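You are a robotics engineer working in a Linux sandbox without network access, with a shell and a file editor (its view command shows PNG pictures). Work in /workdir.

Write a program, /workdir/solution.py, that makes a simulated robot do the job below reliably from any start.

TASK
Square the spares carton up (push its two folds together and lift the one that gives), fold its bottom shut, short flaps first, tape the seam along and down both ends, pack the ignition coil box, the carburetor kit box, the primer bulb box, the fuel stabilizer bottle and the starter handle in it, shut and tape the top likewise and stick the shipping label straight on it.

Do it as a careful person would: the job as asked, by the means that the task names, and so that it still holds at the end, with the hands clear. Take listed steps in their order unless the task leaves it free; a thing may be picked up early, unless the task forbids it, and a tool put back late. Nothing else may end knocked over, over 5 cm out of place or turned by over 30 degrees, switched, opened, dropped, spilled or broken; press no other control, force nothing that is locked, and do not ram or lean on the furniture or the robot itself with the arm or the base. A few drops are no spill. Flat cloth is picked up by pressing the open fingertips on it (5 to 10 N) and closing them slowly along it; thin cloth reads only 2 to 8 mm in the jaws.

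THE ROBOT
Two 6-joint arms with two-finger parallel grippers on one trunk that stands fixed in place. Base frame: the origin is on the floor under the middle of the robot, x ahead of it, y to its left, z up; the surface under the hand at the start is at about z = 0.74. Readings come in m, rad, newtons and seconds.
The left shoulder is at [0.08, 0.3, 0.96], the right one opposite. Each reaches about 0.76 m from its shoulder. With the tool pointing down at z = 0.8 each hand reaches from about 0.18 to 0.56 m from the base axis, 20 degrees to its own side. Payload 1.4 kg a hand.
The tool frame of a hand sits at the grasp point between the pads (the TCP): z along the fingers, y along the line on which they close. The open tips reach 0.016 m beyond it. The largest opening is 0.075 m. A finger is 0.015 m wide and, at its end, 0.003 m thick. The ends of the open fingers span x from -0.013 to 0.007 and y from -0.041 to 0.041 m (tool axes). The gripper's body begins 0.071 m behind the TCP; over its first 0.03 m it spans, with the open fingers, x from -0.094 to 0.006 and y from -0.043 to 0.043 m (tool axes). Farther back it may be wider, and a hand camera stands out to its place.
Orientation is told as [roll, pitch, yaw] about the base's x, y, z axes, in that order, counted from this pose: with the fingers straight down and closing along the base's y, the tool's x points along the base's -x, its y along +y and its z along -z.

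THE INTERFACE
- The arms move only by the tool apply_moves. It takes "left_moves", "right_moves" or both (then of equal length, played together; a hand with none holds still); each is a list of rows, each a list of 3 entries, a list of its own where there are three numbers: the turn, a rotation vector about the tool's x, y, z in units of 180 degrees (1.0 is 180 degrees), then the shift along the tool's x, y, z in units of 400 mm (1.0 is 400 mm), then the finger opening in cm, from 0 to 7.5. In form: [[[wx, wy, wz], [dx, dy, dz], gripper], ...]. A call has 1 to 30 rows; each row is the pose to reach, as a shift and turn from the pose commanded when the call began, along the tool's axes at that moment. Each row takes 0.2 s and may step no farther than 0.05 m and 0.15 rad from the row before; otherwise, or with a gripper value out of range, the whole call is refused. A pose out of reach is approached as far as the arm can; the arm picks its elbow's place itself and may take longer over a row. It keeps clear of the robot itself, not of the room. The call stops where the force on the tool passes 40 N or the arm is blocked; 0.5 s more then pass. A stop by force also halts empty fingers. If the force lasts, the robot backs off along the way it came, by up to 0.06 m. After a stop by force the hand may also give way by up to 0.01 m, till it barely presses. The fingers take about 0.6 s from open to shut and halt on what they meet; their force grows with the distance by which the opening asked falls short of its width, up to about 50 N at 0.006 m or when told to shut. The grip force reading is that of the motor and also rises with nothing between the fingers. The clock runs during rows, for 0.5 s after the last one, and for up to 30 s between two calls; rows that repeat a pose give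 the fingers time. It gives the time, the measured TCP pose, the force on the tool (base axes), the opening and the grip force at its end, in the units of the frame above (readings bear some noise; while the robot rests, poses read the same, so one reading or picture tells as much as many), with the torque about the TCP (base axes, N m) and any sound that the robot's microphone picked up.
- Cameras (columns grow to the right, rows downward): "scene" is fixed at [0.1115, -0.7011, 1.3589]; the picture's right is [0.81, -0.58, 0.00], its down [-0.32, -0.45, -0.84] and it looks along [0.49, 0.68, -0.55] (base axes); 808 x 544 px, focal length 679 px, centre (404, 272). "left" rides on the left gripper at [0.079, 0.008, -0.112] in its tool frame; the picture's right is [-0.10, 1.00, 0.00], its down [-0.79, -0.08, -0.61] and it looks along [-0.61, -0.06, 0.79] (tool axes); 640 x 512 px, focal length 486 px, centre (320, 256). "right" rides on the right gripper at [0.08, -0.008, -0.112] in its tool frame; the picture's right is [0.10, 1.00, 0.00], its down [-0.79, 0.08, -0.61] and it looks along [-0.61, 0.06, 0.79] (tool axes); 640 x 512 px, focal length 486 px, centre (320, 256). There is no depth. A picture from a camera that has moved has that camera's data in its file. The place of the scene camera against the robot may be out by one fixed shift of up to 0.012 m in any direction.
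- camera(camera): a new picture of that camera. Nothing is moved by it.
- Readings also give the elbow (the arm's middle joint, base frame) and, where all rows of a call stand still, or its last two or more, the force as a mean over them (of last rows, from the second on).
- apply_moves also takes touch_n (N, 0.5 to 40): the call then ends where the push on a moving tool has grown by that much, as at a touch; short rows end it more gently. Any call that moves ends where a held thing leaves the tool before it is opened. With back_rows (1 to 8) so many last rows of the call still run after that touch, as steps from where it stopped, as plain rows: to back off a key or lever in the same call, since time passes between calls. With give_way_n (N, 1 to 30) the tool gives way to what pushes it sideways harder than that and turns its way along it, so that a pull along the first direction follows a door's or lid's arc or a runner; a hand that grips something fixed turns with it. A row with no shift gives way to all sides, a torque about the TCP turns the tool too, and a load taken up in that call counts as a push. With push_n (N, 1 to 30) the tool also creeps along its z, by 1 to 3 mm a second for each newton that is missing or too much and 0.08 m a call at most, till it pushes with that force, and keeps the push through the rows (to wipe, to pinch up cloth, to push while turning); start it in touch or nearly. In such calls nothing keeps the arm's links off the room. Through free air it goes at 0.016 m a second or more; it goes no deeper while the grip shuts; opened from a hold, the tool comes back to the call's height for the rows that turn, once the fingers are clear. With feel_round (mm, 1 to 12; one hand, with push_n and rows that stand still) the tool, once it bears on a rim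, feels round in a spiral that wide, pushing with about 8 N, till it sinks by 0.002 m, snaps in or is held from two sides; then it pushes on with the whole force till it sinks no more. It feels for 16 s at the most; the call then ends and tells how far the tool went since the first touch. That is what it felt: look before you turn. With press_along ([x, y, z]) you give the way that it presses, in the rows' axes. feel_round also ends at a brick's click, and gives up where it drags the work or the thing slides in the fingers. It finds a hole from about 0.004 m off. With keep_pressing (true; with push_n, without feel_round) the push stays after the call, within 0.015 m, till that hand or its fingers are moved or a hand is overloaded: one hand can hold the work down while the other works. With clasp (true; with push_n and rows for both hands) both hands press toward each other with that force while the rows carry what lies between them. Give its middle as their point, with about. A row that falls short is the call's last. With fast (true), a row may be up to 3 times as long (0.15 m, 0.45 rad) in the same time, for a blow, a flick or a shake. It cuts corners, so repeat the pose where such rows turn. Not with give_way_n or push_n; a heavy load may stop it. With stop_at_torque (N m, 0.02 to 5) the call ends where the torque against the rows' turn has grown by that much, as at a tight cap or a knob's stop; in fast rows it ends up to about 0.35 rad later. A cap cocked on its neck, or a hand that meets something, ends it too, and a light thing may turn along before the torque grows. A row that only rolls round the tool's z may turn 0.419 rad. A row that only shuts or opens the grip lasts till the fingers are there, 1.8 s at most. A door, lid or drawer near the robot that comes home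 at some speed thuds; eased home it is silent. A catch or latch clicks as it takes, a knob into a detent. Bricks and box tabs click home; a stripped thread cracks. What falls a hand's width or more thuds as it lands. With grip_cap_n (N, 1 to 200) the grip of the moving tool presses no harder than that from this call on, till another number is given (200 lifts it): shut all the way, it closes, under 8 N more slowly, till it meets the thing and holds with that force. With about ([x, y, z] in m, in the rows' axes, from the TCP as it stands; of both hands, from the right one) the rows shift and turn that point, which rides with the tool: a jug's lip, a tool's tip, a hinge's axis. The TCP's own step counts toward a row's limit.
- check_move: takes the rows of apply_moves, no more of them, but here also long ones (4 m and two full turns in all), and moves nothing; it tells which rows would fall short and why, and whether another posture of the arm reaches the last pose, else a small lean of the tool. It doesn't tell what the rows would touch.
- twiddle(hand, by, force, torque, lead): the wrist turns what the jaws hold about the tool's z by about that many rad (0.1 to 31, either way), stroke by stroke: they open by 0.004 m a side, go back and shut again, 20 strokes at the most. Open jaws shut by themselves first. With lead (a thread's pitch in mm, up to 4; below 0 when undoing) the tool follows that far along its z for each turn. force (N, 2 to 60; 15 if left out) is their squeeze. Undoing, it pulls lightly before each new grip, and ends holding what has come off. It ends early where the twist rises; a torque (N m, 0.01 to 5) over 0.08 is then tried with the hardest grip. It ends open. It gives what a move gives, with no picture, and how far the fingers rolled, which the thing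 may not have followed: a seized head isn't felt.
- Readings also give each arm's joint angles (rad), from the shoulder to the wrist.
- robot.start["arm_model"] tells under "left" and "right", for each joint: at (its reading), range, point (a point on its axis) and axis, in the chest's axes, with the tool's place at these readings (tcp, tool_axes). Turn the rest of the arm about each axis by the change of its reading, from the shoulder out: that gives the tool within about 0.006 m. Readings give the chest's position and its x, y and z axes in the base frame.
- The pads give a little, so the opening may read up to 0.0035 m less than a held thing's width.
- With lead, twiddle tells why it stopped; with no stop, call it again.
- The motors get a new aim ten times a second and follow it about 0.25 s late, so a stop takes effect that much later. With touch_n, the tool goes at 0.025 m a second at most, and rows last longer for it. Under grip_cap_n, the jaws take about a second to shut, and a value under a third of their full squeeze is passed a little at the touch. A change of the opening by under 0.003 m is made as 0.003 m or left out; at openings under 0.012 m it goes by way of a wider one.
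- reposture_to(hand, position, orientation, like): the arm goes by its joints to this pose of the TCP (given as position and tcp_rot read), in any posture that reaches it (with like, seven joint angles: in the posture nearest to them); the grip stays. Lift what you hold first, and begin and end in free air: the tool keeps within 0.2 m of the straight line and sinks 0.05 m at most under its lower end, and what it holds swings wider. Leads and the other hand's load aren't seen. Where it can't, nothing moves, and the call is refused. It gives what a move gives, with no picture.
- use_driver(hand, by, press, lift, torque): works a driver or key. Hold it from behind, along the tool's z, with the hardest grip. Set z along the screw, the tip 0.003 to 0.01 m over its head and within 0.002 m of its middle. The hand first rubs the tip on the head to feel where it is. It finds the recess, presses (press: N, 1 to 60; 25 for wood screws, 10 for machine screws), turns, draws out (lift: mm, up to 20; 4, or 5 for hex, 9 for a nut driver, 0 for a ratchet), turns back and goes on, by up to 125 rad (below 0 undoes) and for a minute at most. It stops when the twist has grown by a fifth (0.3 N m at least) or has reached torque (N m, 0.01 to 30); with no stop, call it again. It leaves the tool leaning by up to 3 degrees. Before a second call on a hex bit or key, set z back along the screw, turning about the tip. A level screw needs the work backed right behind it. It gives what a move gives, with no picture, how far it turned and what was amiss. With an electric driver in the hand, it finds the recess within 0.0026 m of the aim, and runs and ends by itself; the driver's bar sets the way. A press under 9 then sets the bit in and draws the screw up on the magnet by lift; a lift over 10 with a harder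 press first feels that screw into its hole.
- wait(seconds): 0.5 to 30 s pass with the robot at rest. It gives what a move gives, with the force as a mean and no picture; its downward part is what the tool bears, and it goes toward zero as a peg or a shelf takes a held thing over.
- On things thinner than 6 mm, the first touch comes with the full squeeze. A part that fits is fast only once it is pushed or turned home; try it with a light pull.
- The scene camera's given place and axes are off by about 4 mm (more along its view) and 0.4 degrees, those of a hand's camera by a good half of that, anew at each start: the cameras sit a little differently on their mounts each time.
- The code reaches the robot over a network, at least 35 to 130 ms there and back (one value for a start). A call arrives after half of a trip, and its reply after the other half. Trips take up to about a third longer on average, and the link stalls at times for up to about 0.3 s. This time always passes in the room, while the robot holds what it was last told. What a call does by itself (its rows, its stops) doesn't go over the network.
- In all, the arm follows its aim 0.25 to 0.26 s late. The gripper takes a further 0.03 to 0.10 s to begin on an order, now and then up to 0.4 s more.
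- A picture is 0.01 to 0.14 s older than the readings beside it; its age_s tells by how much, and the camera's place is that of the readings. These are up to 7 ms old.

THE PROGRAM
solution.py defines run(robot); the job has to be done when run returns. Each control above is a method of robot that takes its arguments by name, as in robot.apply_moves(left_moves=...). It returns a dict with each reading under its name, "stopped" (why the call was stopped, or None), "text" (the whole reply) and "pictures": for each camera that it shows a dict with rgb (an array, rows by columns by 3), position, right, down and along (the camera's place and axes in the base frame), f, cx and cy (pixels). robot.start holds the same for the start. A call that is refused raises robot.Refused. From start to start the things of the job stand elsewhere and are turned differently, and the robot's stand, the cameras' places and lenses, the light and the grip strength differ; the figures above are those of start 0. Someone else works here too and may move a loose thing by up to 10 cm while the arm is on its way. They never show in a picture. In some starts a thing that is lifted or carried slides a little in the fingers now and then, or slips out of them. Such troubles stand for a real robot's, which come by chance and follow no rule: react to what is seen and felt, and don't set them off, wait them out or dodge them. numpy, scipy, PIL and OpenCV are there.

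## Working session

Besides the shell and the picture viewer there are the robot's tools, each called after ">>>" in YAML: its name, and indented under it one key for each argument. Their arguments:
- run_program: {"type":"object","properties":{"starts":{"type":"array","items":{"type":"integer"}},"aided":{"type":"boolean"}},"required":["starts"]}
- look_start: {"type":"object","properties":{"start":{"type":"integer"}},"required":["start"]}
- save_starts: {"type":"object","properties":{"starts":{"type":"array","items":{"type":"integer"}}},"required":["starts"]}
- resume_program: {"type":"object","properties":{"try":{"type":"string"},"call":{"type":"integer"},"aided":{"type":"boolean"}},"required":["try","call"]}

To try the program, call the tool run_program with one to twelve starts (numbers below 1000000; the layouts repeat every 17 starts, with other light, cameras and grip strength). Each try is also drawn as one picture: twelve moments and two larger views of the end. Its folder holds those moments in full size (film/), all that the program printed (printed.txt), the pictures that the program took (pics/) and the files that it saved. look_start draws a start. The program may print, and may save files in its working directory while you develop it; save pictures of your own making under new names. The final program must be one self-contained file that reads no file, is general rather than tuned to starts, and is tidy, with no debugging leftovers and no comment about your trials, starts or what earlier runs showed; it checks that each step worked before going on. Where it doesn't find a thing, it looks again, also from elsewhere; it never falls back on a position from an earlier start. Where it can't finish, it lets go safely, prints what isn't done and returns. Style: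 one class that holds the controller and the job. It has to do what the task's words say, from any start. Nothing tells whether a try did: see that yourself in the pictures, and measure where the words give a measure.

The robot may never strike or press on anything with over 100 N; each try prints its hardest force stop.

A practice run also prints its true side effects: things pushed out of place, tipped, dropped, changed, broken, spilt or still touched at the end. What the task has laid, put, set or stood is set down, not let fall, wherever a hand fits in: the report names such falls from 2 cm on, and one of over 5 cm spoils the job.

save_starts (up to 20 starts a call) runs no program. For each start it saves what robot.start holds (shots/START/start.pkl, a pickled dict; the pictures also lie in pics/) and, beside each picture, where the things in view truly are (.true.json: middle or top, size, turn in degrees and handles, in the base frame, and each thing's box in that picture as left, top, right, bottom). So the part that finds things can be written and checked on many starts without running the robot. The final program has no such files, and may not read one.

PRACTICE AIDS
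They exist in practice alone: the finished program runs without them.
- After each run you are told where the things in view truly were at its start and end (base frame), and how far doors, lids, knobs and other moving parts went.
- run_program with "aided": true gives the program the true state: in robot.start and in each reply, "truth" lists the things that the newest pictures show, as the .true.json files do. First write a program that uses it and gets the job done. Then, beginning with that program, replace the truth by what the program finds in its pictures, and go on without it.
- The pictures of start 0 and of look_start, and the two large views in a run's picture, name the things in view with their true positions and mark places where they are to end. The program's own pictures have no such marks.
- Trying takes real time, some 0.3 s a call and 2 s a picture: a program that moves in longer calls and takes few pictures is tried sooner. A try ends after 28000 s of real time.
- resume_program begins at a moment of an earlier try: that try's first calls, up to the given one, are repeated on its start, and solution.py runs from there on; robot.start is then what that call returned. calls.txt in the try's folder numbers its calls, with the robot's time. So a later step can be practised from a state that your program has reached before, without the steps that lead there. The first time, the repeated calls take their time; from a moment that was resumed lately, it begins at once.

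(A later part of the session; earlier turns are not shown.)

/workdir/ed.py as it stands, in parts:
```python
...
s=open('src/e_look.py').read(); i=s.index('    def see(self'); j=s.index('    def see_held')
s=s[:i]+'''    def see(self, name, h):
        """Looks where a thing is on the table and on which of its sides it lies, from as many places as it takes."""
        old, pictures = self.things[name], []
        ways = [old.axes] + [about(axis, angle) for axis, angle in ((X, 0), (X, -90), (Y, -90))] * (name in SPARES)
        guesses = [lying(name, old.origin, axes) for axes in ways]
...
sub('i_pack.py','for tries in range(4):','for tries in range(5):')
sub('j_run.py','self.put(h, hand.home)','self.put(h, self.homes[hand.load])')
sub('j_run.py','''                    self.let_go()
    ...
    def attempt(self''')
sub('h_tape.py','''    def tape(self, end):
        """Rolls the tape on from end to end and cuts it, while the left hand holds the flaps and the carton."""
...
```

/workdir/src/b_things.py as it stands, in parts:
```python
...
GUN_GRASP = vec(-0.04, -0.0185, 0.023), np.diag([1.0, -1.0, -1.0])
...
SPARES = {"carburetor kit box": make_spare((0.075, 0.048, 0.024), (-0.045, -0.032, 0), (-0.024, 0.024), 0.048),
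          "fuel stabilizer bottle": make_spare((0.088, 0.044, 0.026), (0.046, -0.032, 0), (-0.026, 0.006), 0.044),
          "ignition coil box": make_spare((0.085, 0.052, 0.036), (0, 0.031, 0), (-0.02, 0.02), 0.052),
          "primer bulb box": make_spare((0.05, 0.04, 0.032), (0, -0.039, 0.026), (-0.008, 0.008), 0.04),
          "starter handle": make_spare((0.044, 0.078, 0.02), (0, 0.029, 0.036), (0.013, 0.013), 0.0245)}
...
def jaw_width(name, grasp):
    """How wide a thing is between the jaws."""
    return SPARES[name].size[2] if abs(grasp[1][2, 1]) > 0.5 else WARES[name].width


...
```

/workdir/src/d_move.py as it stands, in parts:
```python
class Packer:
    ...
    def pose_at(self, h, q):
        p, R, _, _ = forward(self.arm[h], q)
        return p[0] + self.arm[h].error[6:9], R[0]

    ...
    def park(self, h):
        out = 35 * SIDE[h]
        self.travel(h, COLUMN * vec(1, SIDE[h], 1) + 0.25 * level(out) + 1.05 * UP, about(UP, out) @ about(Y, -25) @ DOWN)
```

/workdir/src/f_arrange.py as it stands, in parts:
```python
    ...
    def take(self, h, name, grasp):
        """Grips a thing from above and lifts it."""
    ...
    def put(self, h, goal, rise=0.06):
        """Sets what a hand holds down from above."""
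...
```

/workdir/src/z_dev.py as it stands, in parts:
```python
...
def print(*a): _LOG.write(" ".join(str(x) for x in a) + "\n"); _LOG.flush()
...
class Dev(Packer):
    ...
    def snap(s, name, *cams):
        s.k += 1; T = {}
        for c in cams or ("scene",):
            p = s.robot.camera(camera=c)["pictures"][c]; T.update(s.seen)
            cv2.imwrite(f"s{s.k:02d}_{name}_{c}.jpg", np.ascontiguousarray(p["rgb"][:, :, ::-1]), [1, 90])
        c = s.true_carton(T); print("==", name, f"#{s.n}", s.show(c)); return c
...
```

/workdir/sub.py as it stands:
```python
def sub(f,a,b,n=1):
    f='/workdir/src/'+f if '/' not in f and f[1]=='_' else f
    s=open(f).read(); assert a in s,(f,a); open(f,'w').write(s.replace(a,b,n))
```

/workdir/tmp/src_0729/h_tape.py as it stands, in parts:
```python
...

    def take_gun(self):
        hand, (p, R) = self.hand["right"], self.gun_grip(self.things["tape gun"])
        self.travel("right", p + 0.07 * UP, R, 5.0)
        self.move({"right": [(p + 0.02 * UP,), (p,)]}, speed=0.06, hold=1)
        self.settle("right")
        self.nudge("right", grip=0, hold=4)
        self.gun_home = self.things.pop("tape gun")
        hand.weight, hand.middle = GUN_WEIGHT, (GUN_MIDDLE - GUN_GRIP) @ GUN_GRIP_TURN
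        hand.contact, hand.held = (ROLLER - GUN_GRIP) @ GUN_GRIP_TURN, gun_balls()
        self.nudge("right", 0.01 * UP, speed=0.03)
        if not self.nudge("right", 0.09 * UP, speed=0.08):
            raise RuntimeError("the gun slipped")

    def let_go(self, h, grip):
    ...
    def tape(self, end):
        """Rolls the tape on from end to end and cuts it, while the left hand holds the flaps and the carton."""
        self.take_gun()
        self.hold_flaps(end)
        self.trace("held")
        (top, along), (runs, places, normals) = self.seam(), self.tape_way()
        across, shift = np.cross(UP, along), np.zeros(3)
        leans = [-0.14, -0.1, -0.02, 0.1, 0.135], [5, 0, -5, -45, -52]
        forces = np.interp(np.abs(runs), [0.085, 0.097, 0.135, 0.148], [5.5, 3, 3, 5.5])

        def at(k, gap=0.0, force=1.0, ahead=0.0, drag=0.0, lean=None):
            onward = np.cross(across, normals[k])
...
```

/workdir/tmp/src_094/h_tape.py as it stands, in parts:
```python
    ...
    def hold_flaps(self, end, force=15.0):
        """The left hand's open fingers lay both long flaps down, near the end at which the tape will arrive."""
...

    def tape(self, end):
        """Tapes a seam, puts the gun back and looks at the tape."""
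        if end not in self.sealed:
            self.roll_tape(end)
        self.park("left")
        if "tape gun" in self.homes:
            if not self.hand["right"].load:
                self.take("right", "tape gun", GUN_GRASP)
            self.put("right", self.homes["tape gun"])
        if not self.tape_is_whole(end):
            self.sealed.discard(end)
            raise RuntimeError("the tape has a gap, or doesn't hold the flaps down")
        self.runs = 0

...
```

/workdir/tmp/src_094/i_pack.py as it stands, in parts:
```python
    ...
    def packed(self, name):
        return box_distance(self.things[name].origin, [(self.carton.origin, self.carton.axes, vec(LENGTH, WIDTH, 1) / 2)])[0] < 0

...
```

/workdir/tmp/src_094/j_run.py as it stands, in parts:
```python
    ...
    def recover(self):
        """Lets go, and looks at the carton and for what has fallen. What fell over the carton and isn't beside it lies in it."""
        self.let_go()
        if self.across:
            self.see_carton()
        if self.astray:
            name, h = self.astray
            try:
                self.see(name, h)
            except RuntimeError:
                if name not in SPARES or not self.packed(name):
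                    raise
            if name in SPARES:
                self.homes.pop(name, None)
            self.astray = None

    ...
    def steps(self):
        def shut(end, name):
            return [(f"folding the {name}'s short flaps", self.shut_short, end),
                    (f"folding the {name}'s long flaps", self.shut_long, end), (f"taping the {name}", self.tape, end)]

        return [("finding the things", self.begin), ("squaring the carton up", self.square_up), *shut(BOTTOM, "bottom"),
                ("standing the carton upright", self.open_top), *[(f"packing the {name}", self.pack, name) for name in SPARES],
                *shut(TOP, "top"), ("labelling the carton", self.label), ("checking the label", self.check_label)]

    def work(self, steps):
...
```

```bash
cd /workdir && python3 - <<'E'
from sub import sub
sub('h_tape.py','''        self.park("left")
        if "tape gun" in self.homes:
            if not self.hand["right"].load:
                self.take("right", "tape gun", GUN_GRASP)
            self.put("right", self.homes["tape gun"])
        if not''','''        self.park("left")
        if self.failures < 4:
            self.return_gun()
        if not''')
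sub('h_tape.py','''    def tape(self, end):
        """Tapes a seam, puts the gun back and looks at the tape."""''','''    def take_gun(self):
        if self.things["tape gun"].axes[2, 2] < 0:
            raise RuntimeError("the tape gun lies on its other side")
        self.take("right", "tape gun", GUN_GRASP)

    def return_gun(self):
        if "tape gun" in self.homes:
            if not self.hand["right"].load:
                self.take_gun()
            self.put("right", self.homes["tape gun"])

    def tape(self, end):
        """Tapes a seam, puts the gun back and looks at the tape. A gun that has dropped and is hard to get is left till later."""''')
sub('h_tape.py','''        self.take("right", "tape gun", GUN_GRASP)
        self.hold_flaps(end)''','''        self.take_gun()
        self.hold_flaps(end)''')
sub('j_run.py','''                if name not in SPARES or not self.packed(name):''','''                if name in SPARES and not self.packed(name):''')
sub('j_run.py','''("labelling the carton", self.label), ("checking the label", self.check_label)]''','''("labelling the carton", self.label), ("checking the label", self.check_label),
                ("putting the tape gun back", self.return_gun)]''')
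E
cat > e43.py <<'E'
class Inj(Dev):
    def play(s, rows, **kw):
        (h, (q, grip, push)), *_ = rows.items(); hand = s.hand[h]
        if len(rows) == 1 and s._plan.get(hand.load, 0) > 0 and len(q) > 6 and traceback.extract_stack()[-3].name == "put" and traceback.extract_stack()[-2].name == "travel" and s._on:
            s._plan[hand.load] -= 1; k = int(s._rng.integers(1, len(q) - 2)); w = min(7.5, 100 * jaw_width(hand.load, hand.grasp) + 1.2)
            print("INJECT", hand.load, k, len(q), s.pose_at(h, q[k])[0].round(3))
            q = np.r_[q[:k + 3], [q[k + 2]] * 7]
            return super().play({h: (q, [0] * k + [w] * 4 + [0] * 6, np.zeros((len(q), 3)))}, **kw)
        return super().play(rows, **kw)
    def open_top(s):
        super().open_top(); s._on = True
def run(robot):
    d = Inj(robot)
    d._rng = np.random.default_rng(int(1e4 * abs(sum(robot.start["left_joint angles"]) + sum(robot.start["pictures"]["scene"]["position"]))))
    names = list(SPARES); d._plan = {"starter handle": 1, names[d._rng.integers(4)]: 1, "tape gun": 1}; d._on = False
    try: d.work(d.steps())
    except Exception: print(traceback.format_exc()[-900:])
    d.snap("end")
E
./b2.sh e43.py; python3 -c "import solution" ; rm -f log.txt; rm -rf tmp/src_100; cp -r src tmp/src_100
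```

```text
(no output)
```

>>> run_program:
  starts: [67,68,69,70,71,72,73,74,75,76,77,78]
  aided: true

```text
start 67: the program ran to its end; ended at 1631 s after 992 calls; force stops 0; side effects: none; picture: runs/100_start67/film.png
truly, at the start (base frame, m): spares carton middle [0.334, 0.103, 0.742], turned -83.0 degrees; ignition coil box middle [0.621, 0.263, 0.758], turned -125.0 degrees; spares carton inside top [0.293, 0.098, 0.818], turned -83.0 degrees; carburetor kit box middle [0.326, 0.469, 0.752], turned 43.0 degrees; primer bulb box middle [0.5, 0.224, 0.756], turned -19.0 degrees; fuel stabilizer bottle middle [0.627, 0.386, 0.753], turned -25.0 degrees; starter handle middle [0.385, 0.354, 0.75], turned -41.0 degrees; shipping label middle [0.633, -0.36, 0.815], turned -97.0 degrees; spares carton back bottom flap middle [0.267, -0.057, 0.751], turned to 0.0 degrees (shut 90.0, open 0.0); spares carton right bottom flap middle [0.274, -0.086, 0.744], turned to -0.0 degrees (shut 90.0, open 0.0); spares carton back wall middle [0.352, -0.046, 0.751], turned to 178.0 degrees (shut 90.0, open 0.0); spares carton right wall middle [0.356, -0.076, 0.744], turned to 2.0 degrees (shut 90.0, open 0.0); spares carton front bottom flap middle [0.249, 0.092, 0.742], turned to 0.0 degrees (shut 90.0, open 0.0); spares carton left bottom flap middle [0.249, 0.123, 0.748], turned to 0.0 degrees (shut 90.0, open 0.0); spares carton back top flap middle [0.438, -0.036, 0.751], turned to 0.0 degrees (shut 90.0, open 0.0); spares carton left wall middle [0.331, 0.133, 0.748], turned to 2.0 degrees (shut 90.0, open 0.0)
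truly, at the end (base frame, m): spares carton middle [0.466, -0.014, 0.79], turned -100.0 degrees; shipping label middle [0.36, 0.008, 0.84], turned -11.0 degrees; spares carton right wall middle [0.372, -0.107, 0.79], turned to 89.9 degrees (shut 90.0, open 0.0); spares carton right top flap middle [0.379, -0.069, 0.834], turned to 90.0 degrees (shut 90.0, open 0.0)
truly, parts that move: spares carton back bottom flap turns from 90 (shut) to 0 (open) degrees: 0 at the start, 0 to 90.6 on the way, 90 at the end; spares carton right bottom flap turns from 90 (shut) to 0 (open) degrees: -0 at the start, -0 to 154.2 on the way, 89.7 at the end; spares carton back wall turns from 90 (shut) to 0 (open) degrees: 178 at the start, 45 to 178 on the way, 90.1 at the end; spares carton right wall turns from 90 (shut) to 0 (open) degrees: 2 at the start, 2 to 135 on the way, 89.9 at the end; spares carton front bottom flap turns from 90 (shut) to 0 (open) degrees: 0 at the start, 0 to 90.6 on the way, 90 at the end; spares carton left bottom flap turns from 90 (shut) to 0 (open) degrees: 0 at the start, 0 to 155.1 on the way, 89.8 at the end; spares carton back top flap turns from 90 (shut) to 0 (open) degrees: 0 at the start, -1 to 90.4 on the way, 90.3 at the end; spares carton left wall turns from 90 (shut) to 0 (open) degrees: 2 at the start, 2 to 135 on the way, 89.9 at the end

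start 68: the program ran to its end; ended at 2599 s after 1564 calls; force stops 0; side effects: none; picture: runs/100_start68/film.png
truly, at the start (base frame, m): spares carton middle [0.35, 0.035, 0.742], turned 2.0 degrees; ignition coil box middle [0.581, 0.357, 0.758], turned 4.0 degrees; spares carton inside top [0.352, -0.007, 0.818], turned 2.0 degrees; carburetor kit box middle [0.346, 0.229, 0.752], turned 122.0 degrees; primer bulb box middle [0.476, 0.297, 0.756], turned -134.0 degrees; fuel stabilizer bottle middle [0.307, 0.458, 0.753], turned 176.0 degrees; starter handle middle [0.248, 0.343, 0.75], turned -90.0 degrees; shipping label middle [0.534, -0.339, 0.815], turned -63.0 degrees; spares carton left bottom flap middle [0.323, -0.048, 0.748], turned to 0.0 degrees (shut 90.0, open 0.0); spares carton left wall middle [0.32, 0.034, 0.748], turned to 2.0 degrees (shut 90.0, open 0.0); spares carton front bottom flap middle [0.353, -0.051, 0.742], turned to 0.0 degrees (shut 90.0, open 0.0); spares carton left top flap middle [0.317, 0.117, 0.748], turned to 0.0 degrees (shut 90.0, open 0.0); spares carton front top flap middle [0.347, 0.122, 0.742], turned to 0.0 degrees (shut 90.0, open 0.0); red tape gun middle [0.359, -0.298, 0.769], turned 86.0 degrees; spares carton back bottom flap middle [0.503, -0.045, 0.751], turned to 0.0 degrees (shut 90.0, open 0.0); spares carton back wall middle [0.5, 0.041, 0.751], turned to 178.0 degrees (shut 90.0, open 0.0)
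truly, at the end (base frame, m): spares carton middle [0.497, 0.077, 0.79], turned -30.0 degrees; shipping label middle [0.534, -0.339, 0.815], turned -63.0 degrees; label feeder middle [0.557, -0.328, 0.777], turned -63.0 degrees; red tape gun middle [0.325, 0.089, 0.815], turned 150.0 degrees
truly, parts that move: spares carton left bottom flap turns from 90 (shut) to 0 (open) degrees: 0 at the start, 0 to 157.6 on the way, 89.7 at the end; spares carton left wall turns from 90 (shut) to 0 (open) degrees: 2 at the start, 2 to 135 on the way, 88.1 at the end; spares carton front bottom flap turns from 90 (shut) to 0 (open) degrees: 0 at the start, 0 to 90.5 on the way, 90 at the end; spares carton left top flap turns from 90 (shut) to 0 (open) degrees: 0 at the start, -81.5 to 142.1 on the way, 90.2 at the end; spares carton front top flap turns from 90 (shut) to 0 (open) degrees: 0 at the start, -0.2 to 90.3 on the way, 90.3 at the end; spares carton back bottom flap turns from 90 (shut) to 0 (open) degrees: 0 at the start, 0 to 90.4 on the way, 90 at the end; spares carton back wall turns from 90 (shut) to 0 (open) degrees: 178 at the start, 45 to 178 on the way, 91.9 at the end; spares carton back top flap turns from 90 (shut) to 0 (open) degrees: 0 at the start, 0 to 90.4 on the way, 90.4 at the end

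start 69: the program ran to its end; ended at 1396 s after 831 calls; force stops 0; side effects: none; picture: runs/100_start69/film.png
truly, at the start (base frame, m): spares carton middle [0.492, 0.053, 0.742], turned -87.0 degrees; ignition coil box middle [0.668, 0.385, 0.758], turned 84.0 degrees; spares carton inside top [0.45, 0.051, 0.818], turned -87.0 degrees; carburetor kit box middle [0.417, 0.221, 0.752], turned -174.0 degrees; primer bulb box middle [0.468, 0.463, 0.756], turned -85.0 degrees; fuel stabilizer bottle middle [0.589, 0.227, 0.753], turned -103.0 degrees; starter handle middle [0.314, 0.172, 0.75], turned 57.0 degrees; shipping label middle [0.553, -0.462, 0.815], turned -62.0 degrees; red tape gun middle [0.353, -0.379, 0.769], turned 91.0 degrees; spares carton left bottom flap middle [0.408, 0.079, 0.748], turned to 0.0 degrees (shut 90.0, open 0.0); spares carton left wall middle [0.49, 0.083, 0.748], turned to 2.0 degrees (shut 90.0, open 0.0); spares carton front bottom flap middle [0.405, 0.049, 0.742], turned to 0.0 degrees (shut 90.0, open 0.0); label feeder middle [0.576, -0.45, 0.777], turned -62.0 degrees; spares carton left top flap middle [0.573, 0.087, 0.748], turned to 0.0 degrees (shut 90.0, open 0.0); spares carton right bottom flap middle [0.417, -0.131, 0.744], turned to -0.0 degrees (shut 90.0, open 0.0); spares carton front top flap middle [0.578, 0.057, 0.742], turned to 0.0 degrees (shut 90.0, open 0.0)
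truly, at the end (base frame, m): spares carton middle [0.401, -0.105, 0.864], turned -32.0 degrees; ignition coil box middle [0.668, 0.385, 0.758], turned 84.0 degrees; spares carton inside top [0.441, -0.04, 0.906], turned -32.0 degrees; carburetor kit box middle [0.461, 0.367, 0.752], turned -170.0 degrees; primer bulb box middle [0.468, 0.463, 0.756], turned -85.0 degrees; fuel stabilizer bottle middle [0.577, 0.263, 0.753], turned -103.0 degrees; starter handle middle [0.356, 0.386, 0.75], turned 108.0 degrees; shipping label middle [0.553, -0.462, 0.815], turned -62.0 degrees; red tape gun middle [0.359, -0.376, 0.769], turned 87.0 degrees; label feeder middle [0.576, -0.45, 0.777], turned -62.0 degrees; spares carton front bottom flap middle [0.421, -0.073, 0.912], turned to 90.5 degrees (shut 90.0, open 0.0)
truly, parts that move: spares carton left bottom flap turns from 90 (shut) to 0 (open) degrees: 0 at the start, 0 to 156.9 on the way, 94.9 at the end; spares carton left wall turns from 90 (shut) to 0 (open) degrees: 2 at the start, 2 to 133 on the way, 88.3 at the end; spares carton front bottom flap turns from 90 (shut) to 0 (open) degrees: 0 at the start, 0 to 90.5 on the way, 90.5 at the end; spares carton left top flap turns from 90 (shut) to 0 (open) degrees: 0 at the start, 0 to 1.6 on the way, 1.2 at the end; spares carton right bottom flap turns from 90 (shut) to 0 (open) degrees: -0 at the start, -0 to 152.2 on the way, 92.3 at the end; spares carton front top flap turns from 90 (shut) to 0 (open) degrees: 0 at the start, 0 to 8.6 on the way, 0.6 at the end; spares carton back bottom flap turns from 90 (shut) to 0 (open) degrees: 0 at the start, 0 to 90.5 on the way, 90.4 at the end; spares carton right wall turns from 90 (shut) to 0 (open) degrees: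 2 at the start, 2 to 133 on the way, 88.3 at the end

start 70: the program ran to its end; ended at 1297 s after 787 calls; force stops 0; side effects: spares coil was dropped, not set down; spares grip was dropped, not set down; picture: runs/100_start70/film.png
truly, at the start (base frame, m): spares carton middle [0.368, 0.031, 0.742], turned -119.0 degrees; ignition coil box middle [0.365, 0.322, 0.758], turned -30.0 degrees; spares carton inside top [0.332, 0.051, 0.818], turned -119.0 degrees; carburetor kit box middle [0.228, 0.222, 0.752], turned -22.0 degrees; primer bulb box middle [0.412, 0.462, 0.756], turned -153.0 degrees; fuel stabilizer bottle middle [0.477, 0.223, 0.753], turned -10.0 degrees; starter handle middle [0.542, 0.325, 0.75], turned 123.0 degrees; shipping label middle [0.432, -0.372, 0.815], turned -101.0 degrees; spares carton back bottom flap middle [0.22, -0.057, 0.751], turned to 0.0 degrees (shut 90.0, open 0.0); spares carton back wall middle [0.295, -0.1, 0.751], turned to 178.0 degrees (shut 90.0, open 0.0); spares carton front bottom flap middle [0.293, 0.073, 0.742], turned to 0.0 degrees (shut 90.0, open 0.0); spares carton left bottom flap middle [0.311, 0.097, 0.748], turned to 0.0 degrees (shut 90.0, open 0.0); spares carton right bottom flap middle [0.208, -0.085, 0.744], turned to -0.0 degrees (shut 90.0, open 0.0); spares carton right wall middle [0.28, -0.126, 0.744], turned to 2.0 degrees (shut 90.0, open 0.0); spares carton left wall middle [0.383, 0.057, 0.748], turned to 2.0 degrees (shut 90.0, open 0.0); spares carton back top flap middle [0.37, -0.142, 0.751], turned to 0.0 degrees (shut 90.0, open 0.0)
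truly, at the end (base frame, m): spares carton middle [0.475, 0.0, 0.79], turned -92.0 degrees; ignition coil box middle [0.367, 0.002, 0.765], turned -65.0 degrees; carburetor kit box middle [0.432, -0.068, 0.759], turned -90.0 degrees; primer bulb box middle [0.433, -0.008, 0.787], turned 93.0 degrees; fuel stabilizer bottle middle [0.428, 0.034, 0.76], turned -77.0 degrees; starter handle middle [0.214, -0.273, 0.75], turned -135.0 degrees; shipping label middle [0.432, -0.372, 0.815], turned -101.0 degrees; red tape gun middle [0.309, -0.422, 0.769], turned 90.0 degrees; label feeder middle [0.457, -0.377, 0.777], turned -101.0 degrees; spares carton left top flap middle [0.4, 0.133, 0.861], turned to -45.3 degrees (shut 90.0, open 0.0); spares carton right top flap middle [0.396, -0.135, 0.861], turned to -45.5 degrees (shut 90.0, open 0.0); spares carton left wall middle [0.401, 0.105, 0.79], turned to 87.4 degrees (shut 90.0, open 0.0); spares carton right wall middle [0.395, -0.108, 0.79], turned to 87.4 degrees (shut 90.0, open 0.0)
truly, parts that move: spares carton back bottom flap turns from 90 (shut) to 0 (open) degrees: 0 at the start, 0 to 90.3 on the way, 90.2 at the end; spares carton back wall turns from 90 (shut) to 0 (open) degrees: 178 at the start, 45 to 178 on the way, 92.6 at the end; spares carton front bottom flap turns from 90 (shut) to 0 (open) degrees: 0 at the start, 0 to 90.4 on the way, 90.2 at the end; spares carton left bottom flap turns from 90 (shut) to 0 (open) degrees: 0 at the start, 0 to 157.4 on the way, 89.9 at the end; spares carton right bottom flap turns from 90 (shut) to 0 (open) degrees: -0 at the start, -0 to 150.2 on the way, 89.9 at the end; spares carton right wall turns from 90 (shut) to 0 (open) degrees: 2 at the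 start, 2 to 135 on the way, 87.4 at the end; spares carton left wall turns from 90 (shut) to 0 (open) degrees: 2 at the start, 2 to 135 on the way, 87.4 at the end; spares carton back top flap turns from 90 (shut) to 0 (open) degrees: 0 at the start, -0.1 to 1.1 on the way, 0.5 at the end

start 71: the program ran to its end; ended at 1744 s after 1124 calls; force stops 2, the hardest at 40 N; side effects: none; picture: runs/100_start71/film.png
truly, at the start (base frame, m): spares carton middle [0.357, 0.123, 0.742], turned -76.0 degrees; ignition coil box middle [0.568, 0.298, 0.758], turned -24.0 degrees; spares carton inside top [0.316, 0.114, 0.818], turned -76.0 degrees; carburetor kit box middle [0.275, 0.443, 0.752], turned 23.0 degrees; primer bulb box middle [0.444, 0.494, 0.756], turned -74.0 degrees; fuel stabilizer bottle middle [0.398, 0.354, 0.753], turned -61.0 degrees; starter handle middle [0.289, 0.322, 0.75], turned -93.0 degrees; spares carton back bottom flap middle [0.308, -0.042, 0.751], turned to 0.0 degrees (shut 90.0, open 0.0); spares carton front bottom flap middle [0.273, 0.103, 0.742], turned to 0.0 degrees (shut 90.0, open 0.0); spares carton left bottom flap middle [0.27, 0.133, 0.748], turned to 0.0 degrees (shut 90.0, open 0.0); spares carton back wall middle [0.392, -0.022, 0.751], turned to 178.0 degrees (shut 90.0, open 0.0); spares carton left wall middle [0.35, 0.153, 0.748], turned to 2.0 degrees (shut 90.0, open 0.0); spares carton back top flap middle [0.476, -0.002, 0.751], turned to 0.0 degrees (shut 90.0, open 0.0); spares carton front top flap middle [0.441, 0.144, 0.742], turned to 0.0 degrees (shut 90.0, open 0.0); spares carton left top flap middle [0.43, 0.172, 0.748], turned to 0.0 degrees (shut 90.0, open 0.0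); red tape gun middle [0.403, -0.347, 0.769], turned 92.0 degrees
truly, at the end (base frame, m): spares carton middle [0.456, -0.016, 0.79], turned -102.0 degrees; shipping label middle [0.351, 0.005, 0.84], turned -12.0 degrees; red tape gun middle [0.428, 0.185, 0.769], turned 118.0 degrees; label feeder middle [0.572, -0.326, 0.777], turned -63.0 degrees
truly, parts that move: spares carton back bottom flap turns from 90 (shut) to 0 (open) degrees: 0 at the start, 0 to 90.3 on the way, 90 at the end; spares carton front bottom flap turns from 90 (shut) to 0 (open) degrees: 0 at the start, 0 to 90.4 on the way, 90.1 at the end; spares carton left bottom flap turns from 90 (shut) to 0 (open) degrees: 0 at the start, 0 to 155.4 on the way, 89.7 at the end; spares carton back wall turns from 90 (shut) to 0 (open) degrees: 178 at the start, 45.3 to 178 on the way, 91.9 at the end; spares carton left wall turns from 90 (shut) to 0 (open) degrees: 2 at the start, 2 to 134.7 on the way, 88.1 at the end; spares carton back top flap turns from 90 (shut) to 0 (open) degrees: 0 at the start, -0.1 to 90.3 on the way, 90.3 at the end; spares carton front top flap turns from 90 (shut) to 0 (open) degrees: 0 at the start, 0 to 90.3 on the way, 90.2 at the end; spares carton left top flap turns from 90 (shut) to 0 (open) degrees: 0 at the start, -78.2 to 141.3 on the way, 90 at the end

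start 72: the program ran to its end; ended at 1135 s after 687 calls; force stops 0; side effects: none; picture: runs/100_start72/film.png
truly, at the start (base frame, m): spares carton middle [0.442, -0.015, 0.742], turned -71.0 degrees; ignition coil box middle [0.67, 0.242, 0.758], turned 135.0 degrees; spares carton inside top [0.403, -0.028, 0.818], turned -71.0 degrees; carburetor kit box middle [0.671, 0.404, 0.752], turned -152.0 degrees; primer bulb box middle [0.454, 0.275, 0.756], turned -168.0 degrees; fuel stabilizer bottle middle [0.295, 0.397, 0.753], turned -147.0 degrees; starter handle middle [0.269, 0.21, 0.75], turned 7.0 degrees; shipping label middle [0.495, -0.359, 0.815], turned -100.0 degrees; spares carton front bottom flap middle [0.361, -0.043, 0.742], turned to 0.0 degrees (shut 90.0, open 0.0); spares carton left bottom flap middle [0.355, -0.013, 0.748], turned to 0.0 degrees (shut 90.0, open 0.0); spares carton back bottom flap middle [0.409, -0.184, 0.751], turned to 0.0 degrees (shut 90.0, open 0.0); spares carton right bottom flap middle [0.423, -0.212, 0.744], turned to -0.0 degrees (shut 90.0, open 0.0); spares carton left wall middle [0.433, 0.014, 0.748], turned to 2.0 degrees (shut 90.0, open 0.0); spares carton back wall middle [0.491, -0.156, 0.751], turned to 178.0 degrees (shut 90.0, open 0.0); spares carton right wall middle [0.501, -0.185, 0.744], turned to 2.0 degrees (shut 90.0, open 0.0); spares carton left top flap middle [0.511, 0.041, 0.748], turned to 0.0 degrees (shut 90.0, open 0.0)
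truly, at the end (base frame, m): spares carton middle [0.47, 0.012, 0.79], turned -88.0 degrees; ignition coil box middle [0.738, 0.233, 0.758], turned 135.0 degrees; fuel stabilizer bottle middle [0.418, 0.057, 0.76], turned 94.0 degrees; starter handle middle [0.45, 0.428, 0.75], turned 107.0 degrees; shipping label middle [0.495, -0.359, 0.815], turned -100.0 degrees; red tape gun middle [0.282, -0.389, 0.769], turned 91.0 degrees; label feeder middle [0.52, -0.364, 0.777], turned -100.0 degrees; spares carton left top flap middle [0.387, 0.14, 0.861], turned to -45.5 degrees (shut 90.0, open 0.0); spares carton right top flap middle [0.4, -0.126, 0.862], turned to -42.8 degrees (shut 90.0, open 0.0); spares carton left wall middle [0.389, 0.113, 0.79], turned to 87.4 degrees (shut 90.0, open 0.0); spares carton right wall middle [0.397, -0.101, 0.79], turned to 87.4 degrees (shut 90.0, open 0.0)
truly, parts that move: spares carton front bottom flap turns from 90 (shut) to 0 (open) degrees: 0 at the start, -0.8 to 90.5 on the way, 90.3 at the end; spares carton left bottom flap turns from 90 (shut) to 0 (open) degrees: 0 at the start, 0 to 157.8 on the way, 90 at the end; spares carton back bottom flap turns from 90 (shut) to 0 (open) degrees: 0 at the start, -0.7 to 90.4 on the way, 90.3 at the end; spares carton right bottom flap turns from 90 (shut) to 0 (open) degrees: -0 at the start, -0 to 152.8 on the way, 90 at the end; spares carton left wall turns from 90 (shut) to 0 (open) degrees: 2 at the start, 2 to 135 on the way, 87.4 at the end; spares carton back wall turns from 90 (shut) to 0 (open) degrees: 178 at the start, 45 to 178 on the way, 92.6 at the end; spares carton right wall turns from 90 (shut) to 0 (open) degrees: 2 at the start, 2 to 135 on the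 way, 87.4 at the end; spares carton left top flap turns from 90 (shut) to 0 (open) degrees: 0 at the start, -80.8 to 1 on the way, -45.5 at the end

start 73: the program ran to its end; ended at 2040 s after 1143 calls; force stops 0; side effects: none; picture: runs/100_start73/film.png
truly, at the start (base frame, m): spares carton middle [0.417, 0.002, 0.742], turned -97.0 degrees; ignition coil box middle [0.59, 0.006, 0.758], turned 93.0 degrees; spares carton inside top [0.375, 0.007, 0.818], turned -97.0 degrees; carburetor kit box middle [0.466, 0.411, 0.752], turned 36.0 degrees; primer bulb box middle [0.552, 0.189, 0.756], turned -59.0 degrees; fuel stabilizer bottle middle [0.445, 0.216, 0.753], turned -170.0 degrees; starter handle middle [0.311, 0.276, 0.75], turned 52.0 degrees; shipping label middle [0.534, -0.302, 0.815], turned -93.0 degrees; red tape gun middle [0.347, -0.401, 0.769], turned 80.0 degrees; spares carton left bottom flap middle [0.339, 0.042, 0.748], turned to 0.0 degrees (shut 90.0, open 0.0); spares carton left wall middle [0.421, 0.032, 0.748], turned to 2.0 degrees (shut 90.0, open 0.0); spares carton front bottom flap middle [0.332, 0.013, 0.742], turned to 0.0 degrees (shut 90.0, open 0.0); spares carton left top flap middle [0.503, 0.021, 0.748], turned to 0.0 degrees (shut 90.0, open 0.0); spares carton right bottom flap middle [0.312, -0.166, 0.744], turned to -0.0 degrees (shut 90.0, open 0.0); spares carton front top flap middle [0.503, -0.009, 0.742], turned to 0.0 degrees (shut 90.0, open 0.0); spares carton right wall middle [0.394, -0.177, 0.744], turned to 2.0 degrees (shut 90.0, open 0.0)
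truly, at the end (base frame, m): spares carton middle [0.473, -0.007, 0.79], turned -99.0 degrees; shipping label middle [0.376, 0.013, 0.84], turned -10.0 degrees; label feeder middle [0.56, -0.303, 0.777], turned -93.0 degrees; spares carton left wall middle [0.414, 0.111, 0.79], turned to 90.2 degrees (shut 90.0, open 0.0)
truly, parts that move: spares carton left bottom flap turns from 90 (shut) to 0 (open) degrees: 0 at the start, 0 to 149.5 on the way, 89.7 at the end; spares carton left wall turns from 90 (shut) to 0 (open) degrees: 2 at the start, 2 to 135 on the way, 90.2 at the end; spares carton front bottom flap turns from 90 (shut) to 0 (open) degrees: 0 at the start, 0 to 90.6 on the way, 90 at the end; spares carton left top flap turns from 90 (shut) to 0 (open) degrees: 0 at the start, -80.5 to 142 on the way, 90 at the end; spares carton right bottom flap turns from 90 (shut) to 0 (open) degrees: -0 at the start, -0 to 156.4 on the way, 89.7 at the end; spares carton front top flap turns from 90 (shut) to 0 (open) degrees: 0 at the start, -0.1 to 90.5 on the way, 90.3 at the end; spares carton right wall turns from 90 (shut) to 0 (open) degrees: 2 at the start, 2 to 135 on the way, 90.2 at the end; spares carton back bottom flap turns from 90 (shut) to 0 (open) degrees: 0 at the start, 0 to 90.5 on the way, 90 at the end

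start 74: the program ran to its end; ended at 1155 s after 679 calls; force stops 0; side effects: spares grip on the floor; spares grip was dropped, not set down; spares primer was dropped, not set down; picture: runs/100_start74/film.png
truly, at the start (base frame, m): ignition coil box middle [0.446, 0.342, 0.758], turned -116.0 degrees; spares carton inside top [0.281, 0.025, 0.818], turned -25.0 degrees; carburetor kit box middle [0.558, 0.472, 0.752], turned 178.0 degrees; primer bulb box middle [0.427, 0.484, 0.756], turned -119.0 degrees; fuel stabilizer bottle middle [0.583, 0.268, 0.753], turned -17.0 degrees; starter handle middle [0.315, 0.428, 0.75], turned 33.0 degrees; shipping label middle [0.442, -0.318, 0.815], turned -112.0 degrees; spares carton left bottom flap middle [0.237, 0.001, 0.748], turned to 0.0 degrees (shut 90.0, open 0.0); spares carton front bottom flap middle [0.263, -0.015, 0.742], turned to 0.0 degrees (shut 90.0, open 0.0); spares carton left wall middle [0.271, 0.076, 0.748], turned to 2.0 degrees (shut 90.0, open 0.0); spares carton back bottom flap middle [0.399, -0.078, 0.751], turned to 0.0 degrees (shut 90.0, open 0.0); spares carton back wall middle [0.435, 0.001, 0.751], turned to 178.0 degrees (shut 90.0, open 0.0); spares carton left top flap middle [0.306, 0.151, 0.748], turned to 0.0 degrees (shut 90.0, open 0.0); spares carton right bottom flap middle [0.428, -0.087, 0.744], turned to -0.0 degrees (shut 90.0, open 0.0); spares carton front top flap middle [0.335, 0.142, 0.742], turned to 0.0 degrees (shut 90.0, open 0.0); spares carton back top flap middle [0.471, 0.079, 0.751], turned to 0.0 degrees (shut 90.0, open 0.0)
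truly, at the end (base frame, m): spares carton middle [0.476, 0.006, 0.79], turned -90.0 degrees; ignition coil box middle [0.37, 0.003, 0.765], turned 90.0 degrees; carburetor kit box middle [0.428, -0.041, 0.759], turned 86.0 degrees; primer bulb box middle [0.392, 0.031, 0.799], turned -180.0 degrees; fuel stabilizer bottle middle [0.424, 0.047, 0.76], turned -86.0 degrees; shipping label middle [0.442, -0.318, 0.815], turned -112.0 degrees; red tape gun middle [0.29, -0.412, 0.769], turned 89.0 degrees; label feeder middle [0.466, -0.328, 0.777], turned -112.0 degrees; spares carton left top flap middle [0.397, 0.138, 0.86], turned to -46.4 degrees (shut 90.0, open 0.0); spares carton right top flap middle [0.4, -0.131, 0.861], turned to -45.2 degrees (shut 90.0, open 0.0); spares carton left wall middle [0.398, 0.11, 0.79], turned to 87.9 degrees (shut 90.0, open 0.0); spares carton right wall middle [0.399, -0.104, 0.79], turned to 87.9 degrees (shut 90.0, open 0.0)
truly, parts that move: spares carton left bottom flap turns from 90 (shut) to 0 (open) degrees: 0 at the start, 0 to 157 on the way, 90 at the end; spares carton front bottom flap turns from 90 (shut) to 0 (open) degrees: 0 at the start, 0 to 90.5 on the way, 90.3 at the end; spares carton left wall turns from 90 (shut) to 0 (open) degrees: 2 at the start, 2 to 135 on the way, 87.9 at the end; spares carton back bottom flap turns from 90 (shut) to 0 (open) degrees: 0 at the start, 0 to 90.4 on the way, 90.3 at the end; spares carton back wall turns from 90 (shut) to 0 (open) degrees: 178 at the start, 45 to 178 on the way, 92.1 at the end; spares carton left top flap turns from 90 (shut) to 0 (open) degrees: 0 at the start, -82 to 0.4 on the way, -46.4 at the end; spares carton right bottom flap turns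 from 90 (shut) to 0 (open) degrees: -0 at the start, -0.1 to 150.4 on the way, 90 at the end; spares carton front top flap turns from 90 (shut) to 0 (open) degrees: 0 at the start, 0 to 1.6 on the way, 0.7 at the end

start 75: the program ran to its end; ended at 2112 s after 1324 calls; force stops 0; side effects: none; picture: runs/100_start75/film.png
truly, at the start (base frame, m): spares carton middle [0.425, 0.12, 0.742], turned -67.0 degrees; ignition coil box middle [0.522, 0.35, 0.758], turned -41.0 degrees; spares carton inside top [0.387, 0.103, 0.818], turned -67.0 degrees; carburetor kit box middle [0.628, 0.495, 0.752], turned -71.0 degrees; primer bulb box middle [0.259, 0.448, 0.756], turned -3.0 degrees; fuel stabilizer bottle middle [0.606, 0.163, 0.753], turned 30.0 degrees; starter handle middle [0.284, 0.272, 0.75], turned 120.0 degrees; shipping label middle [0.538, -0.285, 0.815], turned -128.0 degrees; spares carton front bottom flap middle [0.346, 0.086, 0.742], turned to 0.0 degrees (shut 90.0, open 0.0); spares carton left bottom flap middle [0.338, 0.115, 0.748], turned to 0.0 degrees (shut 90.0, open 0.0); spares carton back bottom flap middle [0.404, -0.052, 0.751], turned to 0.0 degrees (shut 90.0, open 0.0); spares carton right bottom flap middle [0.419, -0.078, 0.744], turned to -0.0 degrees (shut 90.0, open 0.0); spares carton left wall middle [0.414, 0.147, 0.748], turned to 2.0 degrees (shut 90.0, open 0.0); spares carton back wall middle [0.484, -0.019, 0.751], turned to 178.0 degrees (shut 90.0, open 0.0); spares carton left top flap middle [0.49, 0.179, 0.748], turned to 0.0 degrees (shut 90.0, open 0.0); spares carton right wall middle [0.495, -0.046, 0.744], turned to 2.0 degrees (shut 90.0, open 0.0)
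truly, at the end (base frame, m): spares carton middle [0.35, 0.077, 0.79], turned 30.0 degrees; shipping label middle [0.38, 0.038, 0.84], turned -60.0 degrees; red tape gun middle [0.419, -0.383, 0.789], turned 104.0 degrees; label feeder middle [0.558, -0.301, 0.777], turned -128.0 degrees
truly, parts that move: spares carton front bottom flap turns from 90 (shut) to 0 (open) degrees: 0 at the start, 0 to 90.6 on the way, 90 at the end; spares carton left bottom flap turns from 90 (shut) to 0 (open) degrees: 0 at the start, 0 to 157.1 on the way, 89.7 at the end; spares carton back bottom flap turns from 90 (shut) to 0 (open) degrees: 0 at the start, -0.4 to 90.6 on the way, 90 at the end; spares carton right bottom flap turns from 90 (shut) to 0 (open) degrees: -0 at the start, -0 to 150.4 on the way, 89.7 at the end; spares carton left wall turns from 90 (shut) to 0 (open) degrees: 2 at the start, 2 to 135 on the way, 89.3 at the end; spares carton back wall turns from 90 (shut) to 0 (open) degrees: 178 at the start, 45 to 178 on the way, 90.7 at the end; spares carton left top flap turns from 90 (shut) to 0 (open) degrees: 0 at the start, -79.3 to 142 on the way, 90 at the end; spares carton right wall turns from 90 (shut) to 0 (open) degrees: 2 at the start, 2 to 135 on the way, 89.3 at the end

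start 76: the program ran to its end; ended at 1699 s after 1060 calls; force stops 0; side effects: spares coil was dropped, not set down; spares primer was dropped, not set down; picture: runs/100_start76/film.png
truly, at the start (base frame, m): spares carton middle [0.469, -0.048, 0.742], turned -111.0 degrees; ignition coil box middle [0.662, 0.144, 0.758], turned 93.0 degrees; spares carton inside top [0.43, -0.033, 0.818], turned -111.0 degrees; carburetor kit box middle [0.544, 0.235, 0.752], turned 86.0 degrees; primer bulb box middle [0.408, 0.41, 0.756], turned -54.0 degrees; fuel stabilizer bottle middle [0.487, 0.134, 0.753], turned 164.0 degrees; starter handle middle [0.415, 0.257, 0.75], turned -48.0 degrees; shipping label middle [0.525, -0.432, 0.815], turned -67.0 degrees; spares carton back bottom flap middle [0.335, -0.157, 0.751], turned to 0.0 degrees (shut 90.0, open 0.0); spares carton back wall middle [0.416, -0.188, 0.751], turned to 178.0 degrees (shut 90.0, open 0.0); spares carton front bottom flap middle [0.388, -0.017, 0.742], turned to 0.0 degrees (shut 90.0, open 0.0); spares carton left bottom flap middle [0.403, 0.01, 0.748], turned to 0.0 degrees (shut 90.0, open 0.0); spares carton left wall middle [0.48, -0.02, 0.748], turned to 2.0 degrees (shut 90.0, open 0.0); spares carton back top flap middle [0.496, -0.219, 0.751], turned to 0.0 degrees (shut 90.0, open 0.0); spares carton front top flap middle [0.55, -0.079, 0.742], turned to 0.0 degrees (shut 90.0, open 0.0); spares carton left top flap middle [0.557, -0.049, 0.748], turned to 0.0 degrees (shut 90.0, open 0.0)
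truly, at the end (base frame, m): spares carton middle [0.327, -0.007, 0.79], turned -90.0 degrees; shipping label middle [0.525, -0.432, 0.815], turned -67.0 degrees; red tape gun middle [0.385, -0.466, 0.769], turned 87.0 degrees; label feeder middle [0.549, -0.422, 0.777], turned -67.0 degrees; spares carton right wall middle [0.404, -0.117, 0.79], turned to 87.6 degrees (shut 90.0, open 0.0)
truly, parts that move: spares carton back bottom flap turns from 90 (shut) to 0 (open) degrees: 0 at the start, 0 to 5.8 on the way, 0.7 at the end; spares carton back wall turns from 90 (shut) to 0 (open) degrees: 178 at the start, 45.9 to 178 on the way, 92.4 at the end; spares carton front bottom flap turns from 90 (shut) to 0 (open) degrees: 0 at the start, -1.5 to 2.3 on the way, 0.3 at the end; spares carton left bottom flap turns from 90 (shut) to 0 (open) degrees: 0 at the start, -82 to 124.7 on the way, 75.1 at the end; spares carton left wall turns from 90 (shut) to 0 (open) degrees: 2 at the start, 2 to 134.1 on the way, 87.6 at the end; spares carton back top flap turns from 90 (shut) to 0 (open) degrees: 0 at the start, -1.5 to 90.5 on the way, 90 at the end; spares carton front top flap turns from 90 (shut) to 0 (open) degrees: 0 at the start, -2 to 90.4 on the way, 90 at the end; spares carton left top flap turns from 90 (shut) to 0 (open) degrees: 0 at the start, 0 to 153.4 on the way, 89.7 at the end

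start 77: the program ran to its end; ended at 1148 s after 635 calls; force stops 0; side effects: spares bottle was dropped, not set down; picture: runs/100_start77/film.png
truly, at the start (base frame, m): ignition coil box middle [0.692, 0.197, 0.758], turned -58.0 degrees; spares carton inside top [0.457, 0.127, 0.818], turned -120.0 degrees; carburetor kit box middle [0.557, 0.508, 0.752], turned 56.0 degrees; primer bulb box middle [0.731, 0.374, 0.756], turned -136.0 degrees; fuel stabilizer bottle middle [0.702, 0.518, 0.753], turned 102.0 degrees; starter handle middle [0.551, 0.4, 0.75], turned -60.0 degrees; shipping label middle [0.657, -0.282, 0.815], turned -77.0 degrees; spares carton back bottom flap middle [0.344, 0.019, 0.751], turned to 0.0 degrees (shut 90.0, open 0.0); spares carton right bottom flap middle [0.332, -0.009, 0.744], turned to -0.0 degrees (shut 90.0, open 0.0); spares carton back wall middle [0.418, -0.024, 0.751], turned to 178.0 degrees (shut 90.0, open 0.0); spares carton right wall middle [0.403, -0.05, 0.744], turned to 2.0 degrees (shut 90.0, open 0.0); spares carton right top flap middle [0.474, -0.091, 0.744], turned to -0.0 degrees (shut 90.0, open 0.0); spares carton front bottom flap middle [0.419, 0.149, 0.742], turned to 0.0 degrees (shut 90.0, open 0.0); spares carton back top flap middle [0.493, -0.067, 0.751], turned to 0.0 degrees (shut 90.0, open 0.0); spares carton left bottom flap middle [0.437, 0.173, 0.748], turned to 0.0 degrees (shut 90.0, open 0.0); spares carton left wall middle [0.509, 0.132, 0.748], turned to 2.0 degrees (shut 90.0, open 0.0)
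truly, at the end (base frame, m): spares carton middle [0.468, 0.006, 0.79], turned -92.0 degrees; ignition coil box middle [0.635, 0.266, 0.758], turned -57.0 degrees; carburetor kit box middle [0.419, -0.045, 0.759], turned -84.0 degrees; primer bulb box middle [0.731, 0.374, 0.756], turned -136.0 degrees; starter handle middle [0.551, 0.4, 0.75], turned -60.0 degrees; shipping label middle [0.657, -0.282, 0.815], turned -77.0 degrees; red tape gun middle [0.496, -0.369, 0.769], turned 91.0 degrees; spares carton left top flap middle [0.393, 0.14, 0.86], turned to -48.0 degrees (shut 90.0, open 0.0); spares carton right top flap middle [0.389, -0.129, 0.861], turned to -45.4 degrees (shut 90.0, open 0.0); spares carton left wall middle [0.394, 0.112, 0.79], turned to 87.5 degrees (shut 90.0, open 0.0); spares carton right wall middle [0.388, -0.102, 0.79], turned to 87.5 degrees (shut 90.0, open 0.0)
truly, parts that move: spares carton back bottom flap turns from 90 (shut) to 0 (open) degrees: 0 at the start, 0 to 90.4 on the way, 90 at the end; spares carton right bottom flap turns from 90 (shut) to 0 (open) degrees: -0 at the start, -0 to 148.6 on the way, 89.8 at the end; spares carton back wall turns from 90 (shut) to 0 (open) degrees: 178 at the start, 45.3 to 178 on the way, 92.5 at the end; spares carton right wall turns from 90 (shut) to 0 (open) degrees: 2 at the start, 2 to 134.7 on the way, 87.5 at the end; spares carton right top flap turns from 90 (shut) to 0 (open) degrees: -0 at the start, -80.7 to -0 on the way, -45.4 at the end; spares carton front bottom flap turns from 90 (shut) to 0 (open) degrees: 0 at the start, 0 to 90.4 on the way, 90.1 at the end; spares carton back top flap turns from 90 (shut) to 0 (open) degrees: 0 at the start, -0.5 to 1.3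 on the way, 0.3 at the end; spares carton left bottom flap turns from 90 (shut) to 0 (open) degrees: 0 at the start, 0 to 157.1 on the way, 89.8 at the end

start 78: the program ran to its end; ended at 1570 s after 999 calls; force stops 0; side effects: spares coil was dropped, not set down; picture: runs/100_start78/film.png
truly, at the start (base frame, m): spares carton middle [0.324, 0.02, 0.742], turned -77.0 degrees; ignition coil box middle [0.505, 0.271, 0.758], turned -173.0 degrees; spares carton inside top [0.283, 0.01, 0.818], turned -77.0 degrees; carburetor kit box middle [0.61, 0.449, 0.752], turned 174.0 degrees; primer bulb box middle [0.407, 0.209, 0.756], turned -81.0 degrees; fuel stabilizer bottle middle [0.523, 0.159, 0.753], turned -35.0 degrees; starter handle middle [0.384, 0.299, 0.75], turned -179.0 degrees; shipping label middle [0.56, -0.419, 0.815], turned -53.0 degrees; spares carton back bottom flap middle [0.273, -0.146, 0.751], turned to 0.0 degrees (shut 90.0, open 0.0); spares carton front bottom flap middle [0.24, 0.0, 0.742], turned to 0.0 degrees (shut 90.0, open 0.0); spares carton left bottom flap middle [0.237, 0.031, 0.748], turned to 0.0 degrees (shut 90.0, open 0.0); spares carton back wall middle [0.357, -0.127, 0.751], turned to 178.0 degrees (shut 90.0, open 0.0); spares carton left wall middle [0.317, 0.049, 0.748], turned to 2.0 degrees (shut 90.0, open 0.0); spares carton right bottom flap middle [0.283, -0.174, 0.744], turned to -0.0 degrees (shut 90.0, open 0.0); spares carton right wall middle [0.364, -0.156, 0.744], turned to 2.0 degrees (shut 90.0, open 0.0); spares carton back top flap middle [0.441, -0.107, 0.751], turned to 0.0 degrees (shut 90.0, open 0.0)
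truly, at the end (base frame, m): spares carton middle [0.464, 0.008, 0.79], turned -95.0 degrees; ignition coil box middle [0.366, 0.024, 0.773], turned 168.0 degrees; carburetor kit box middle [0.42, -0.05, 0.759], turned 97.0 degrees; primer bulb box middle [0.432, -0.015, 0.787], turned -75.0 degrees; shipping label middle [0.56, -0.419, 0.815], turned -53.0 degrees; red tape gun middle [0.352, -0.407, 0.769], turned 90.0 degrees; label feeder middle [0.581, -0.403, 0.777], turned -53.0 degrees; spares carton left wall middle [0.395, 0.119, 0.79], turned to 88.2 degrees (shut 90.0, open 0.0); spares carton left top flap middle [0.394, 0.081, 0.837], turned to 86.3 degrees (shut 90.0, open 0.0); spares carton right top flap middle [0.38, -0.059, 0.848], turned to 68.2 degrees (shut 90.0, open 0.0); spares carton right wall middle [0.378, -0.094, 0.79], turned to 88.2 degrees (shut 90.0, open 0.0)
truly, parts that move: spares carton back bottom flap turns from 90 (shut) to 0 (open) degrees: 0 at the start, 0 to 90.4 on the way, 90 at the end; spares carton front bottom flap turns from 90 (shut) to 0 (open) degrees: 0 at the start, 0 to 90.4 on the way, 90 at the end; spares carton left bottom flap turns from 90 (shut) to 0 (open) degrees: 0 at the start, 0 to 150.7 on the way, 89.7 at the end; spares carton back wall turns from 90 (shut) to 0 (open) degrees: 178 at the start, 45 to 178 on the way, 91.8 at the end; spares carton left wall turns from 90 (shut) to 0 (open) degrees: 2 at the start, 2 to 135 on the way, 88.2 at the end; spares carton right bottom flap turns from 90 (shut) to 0 (open) degrees: -0 at the start, -0 to 152.8 on the way, 89.7 at the end; spares carton right wall turns from 90 (shut) to 0 (open) degrees: 2 at the start, 2 to 135 on the way, 88.2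 at the end; spares carton back top flap turns from 90 (shut) to 0 (open) degrees: 0 at the start, -0.7 to 1.3 on the way, -0.7 at the end
```

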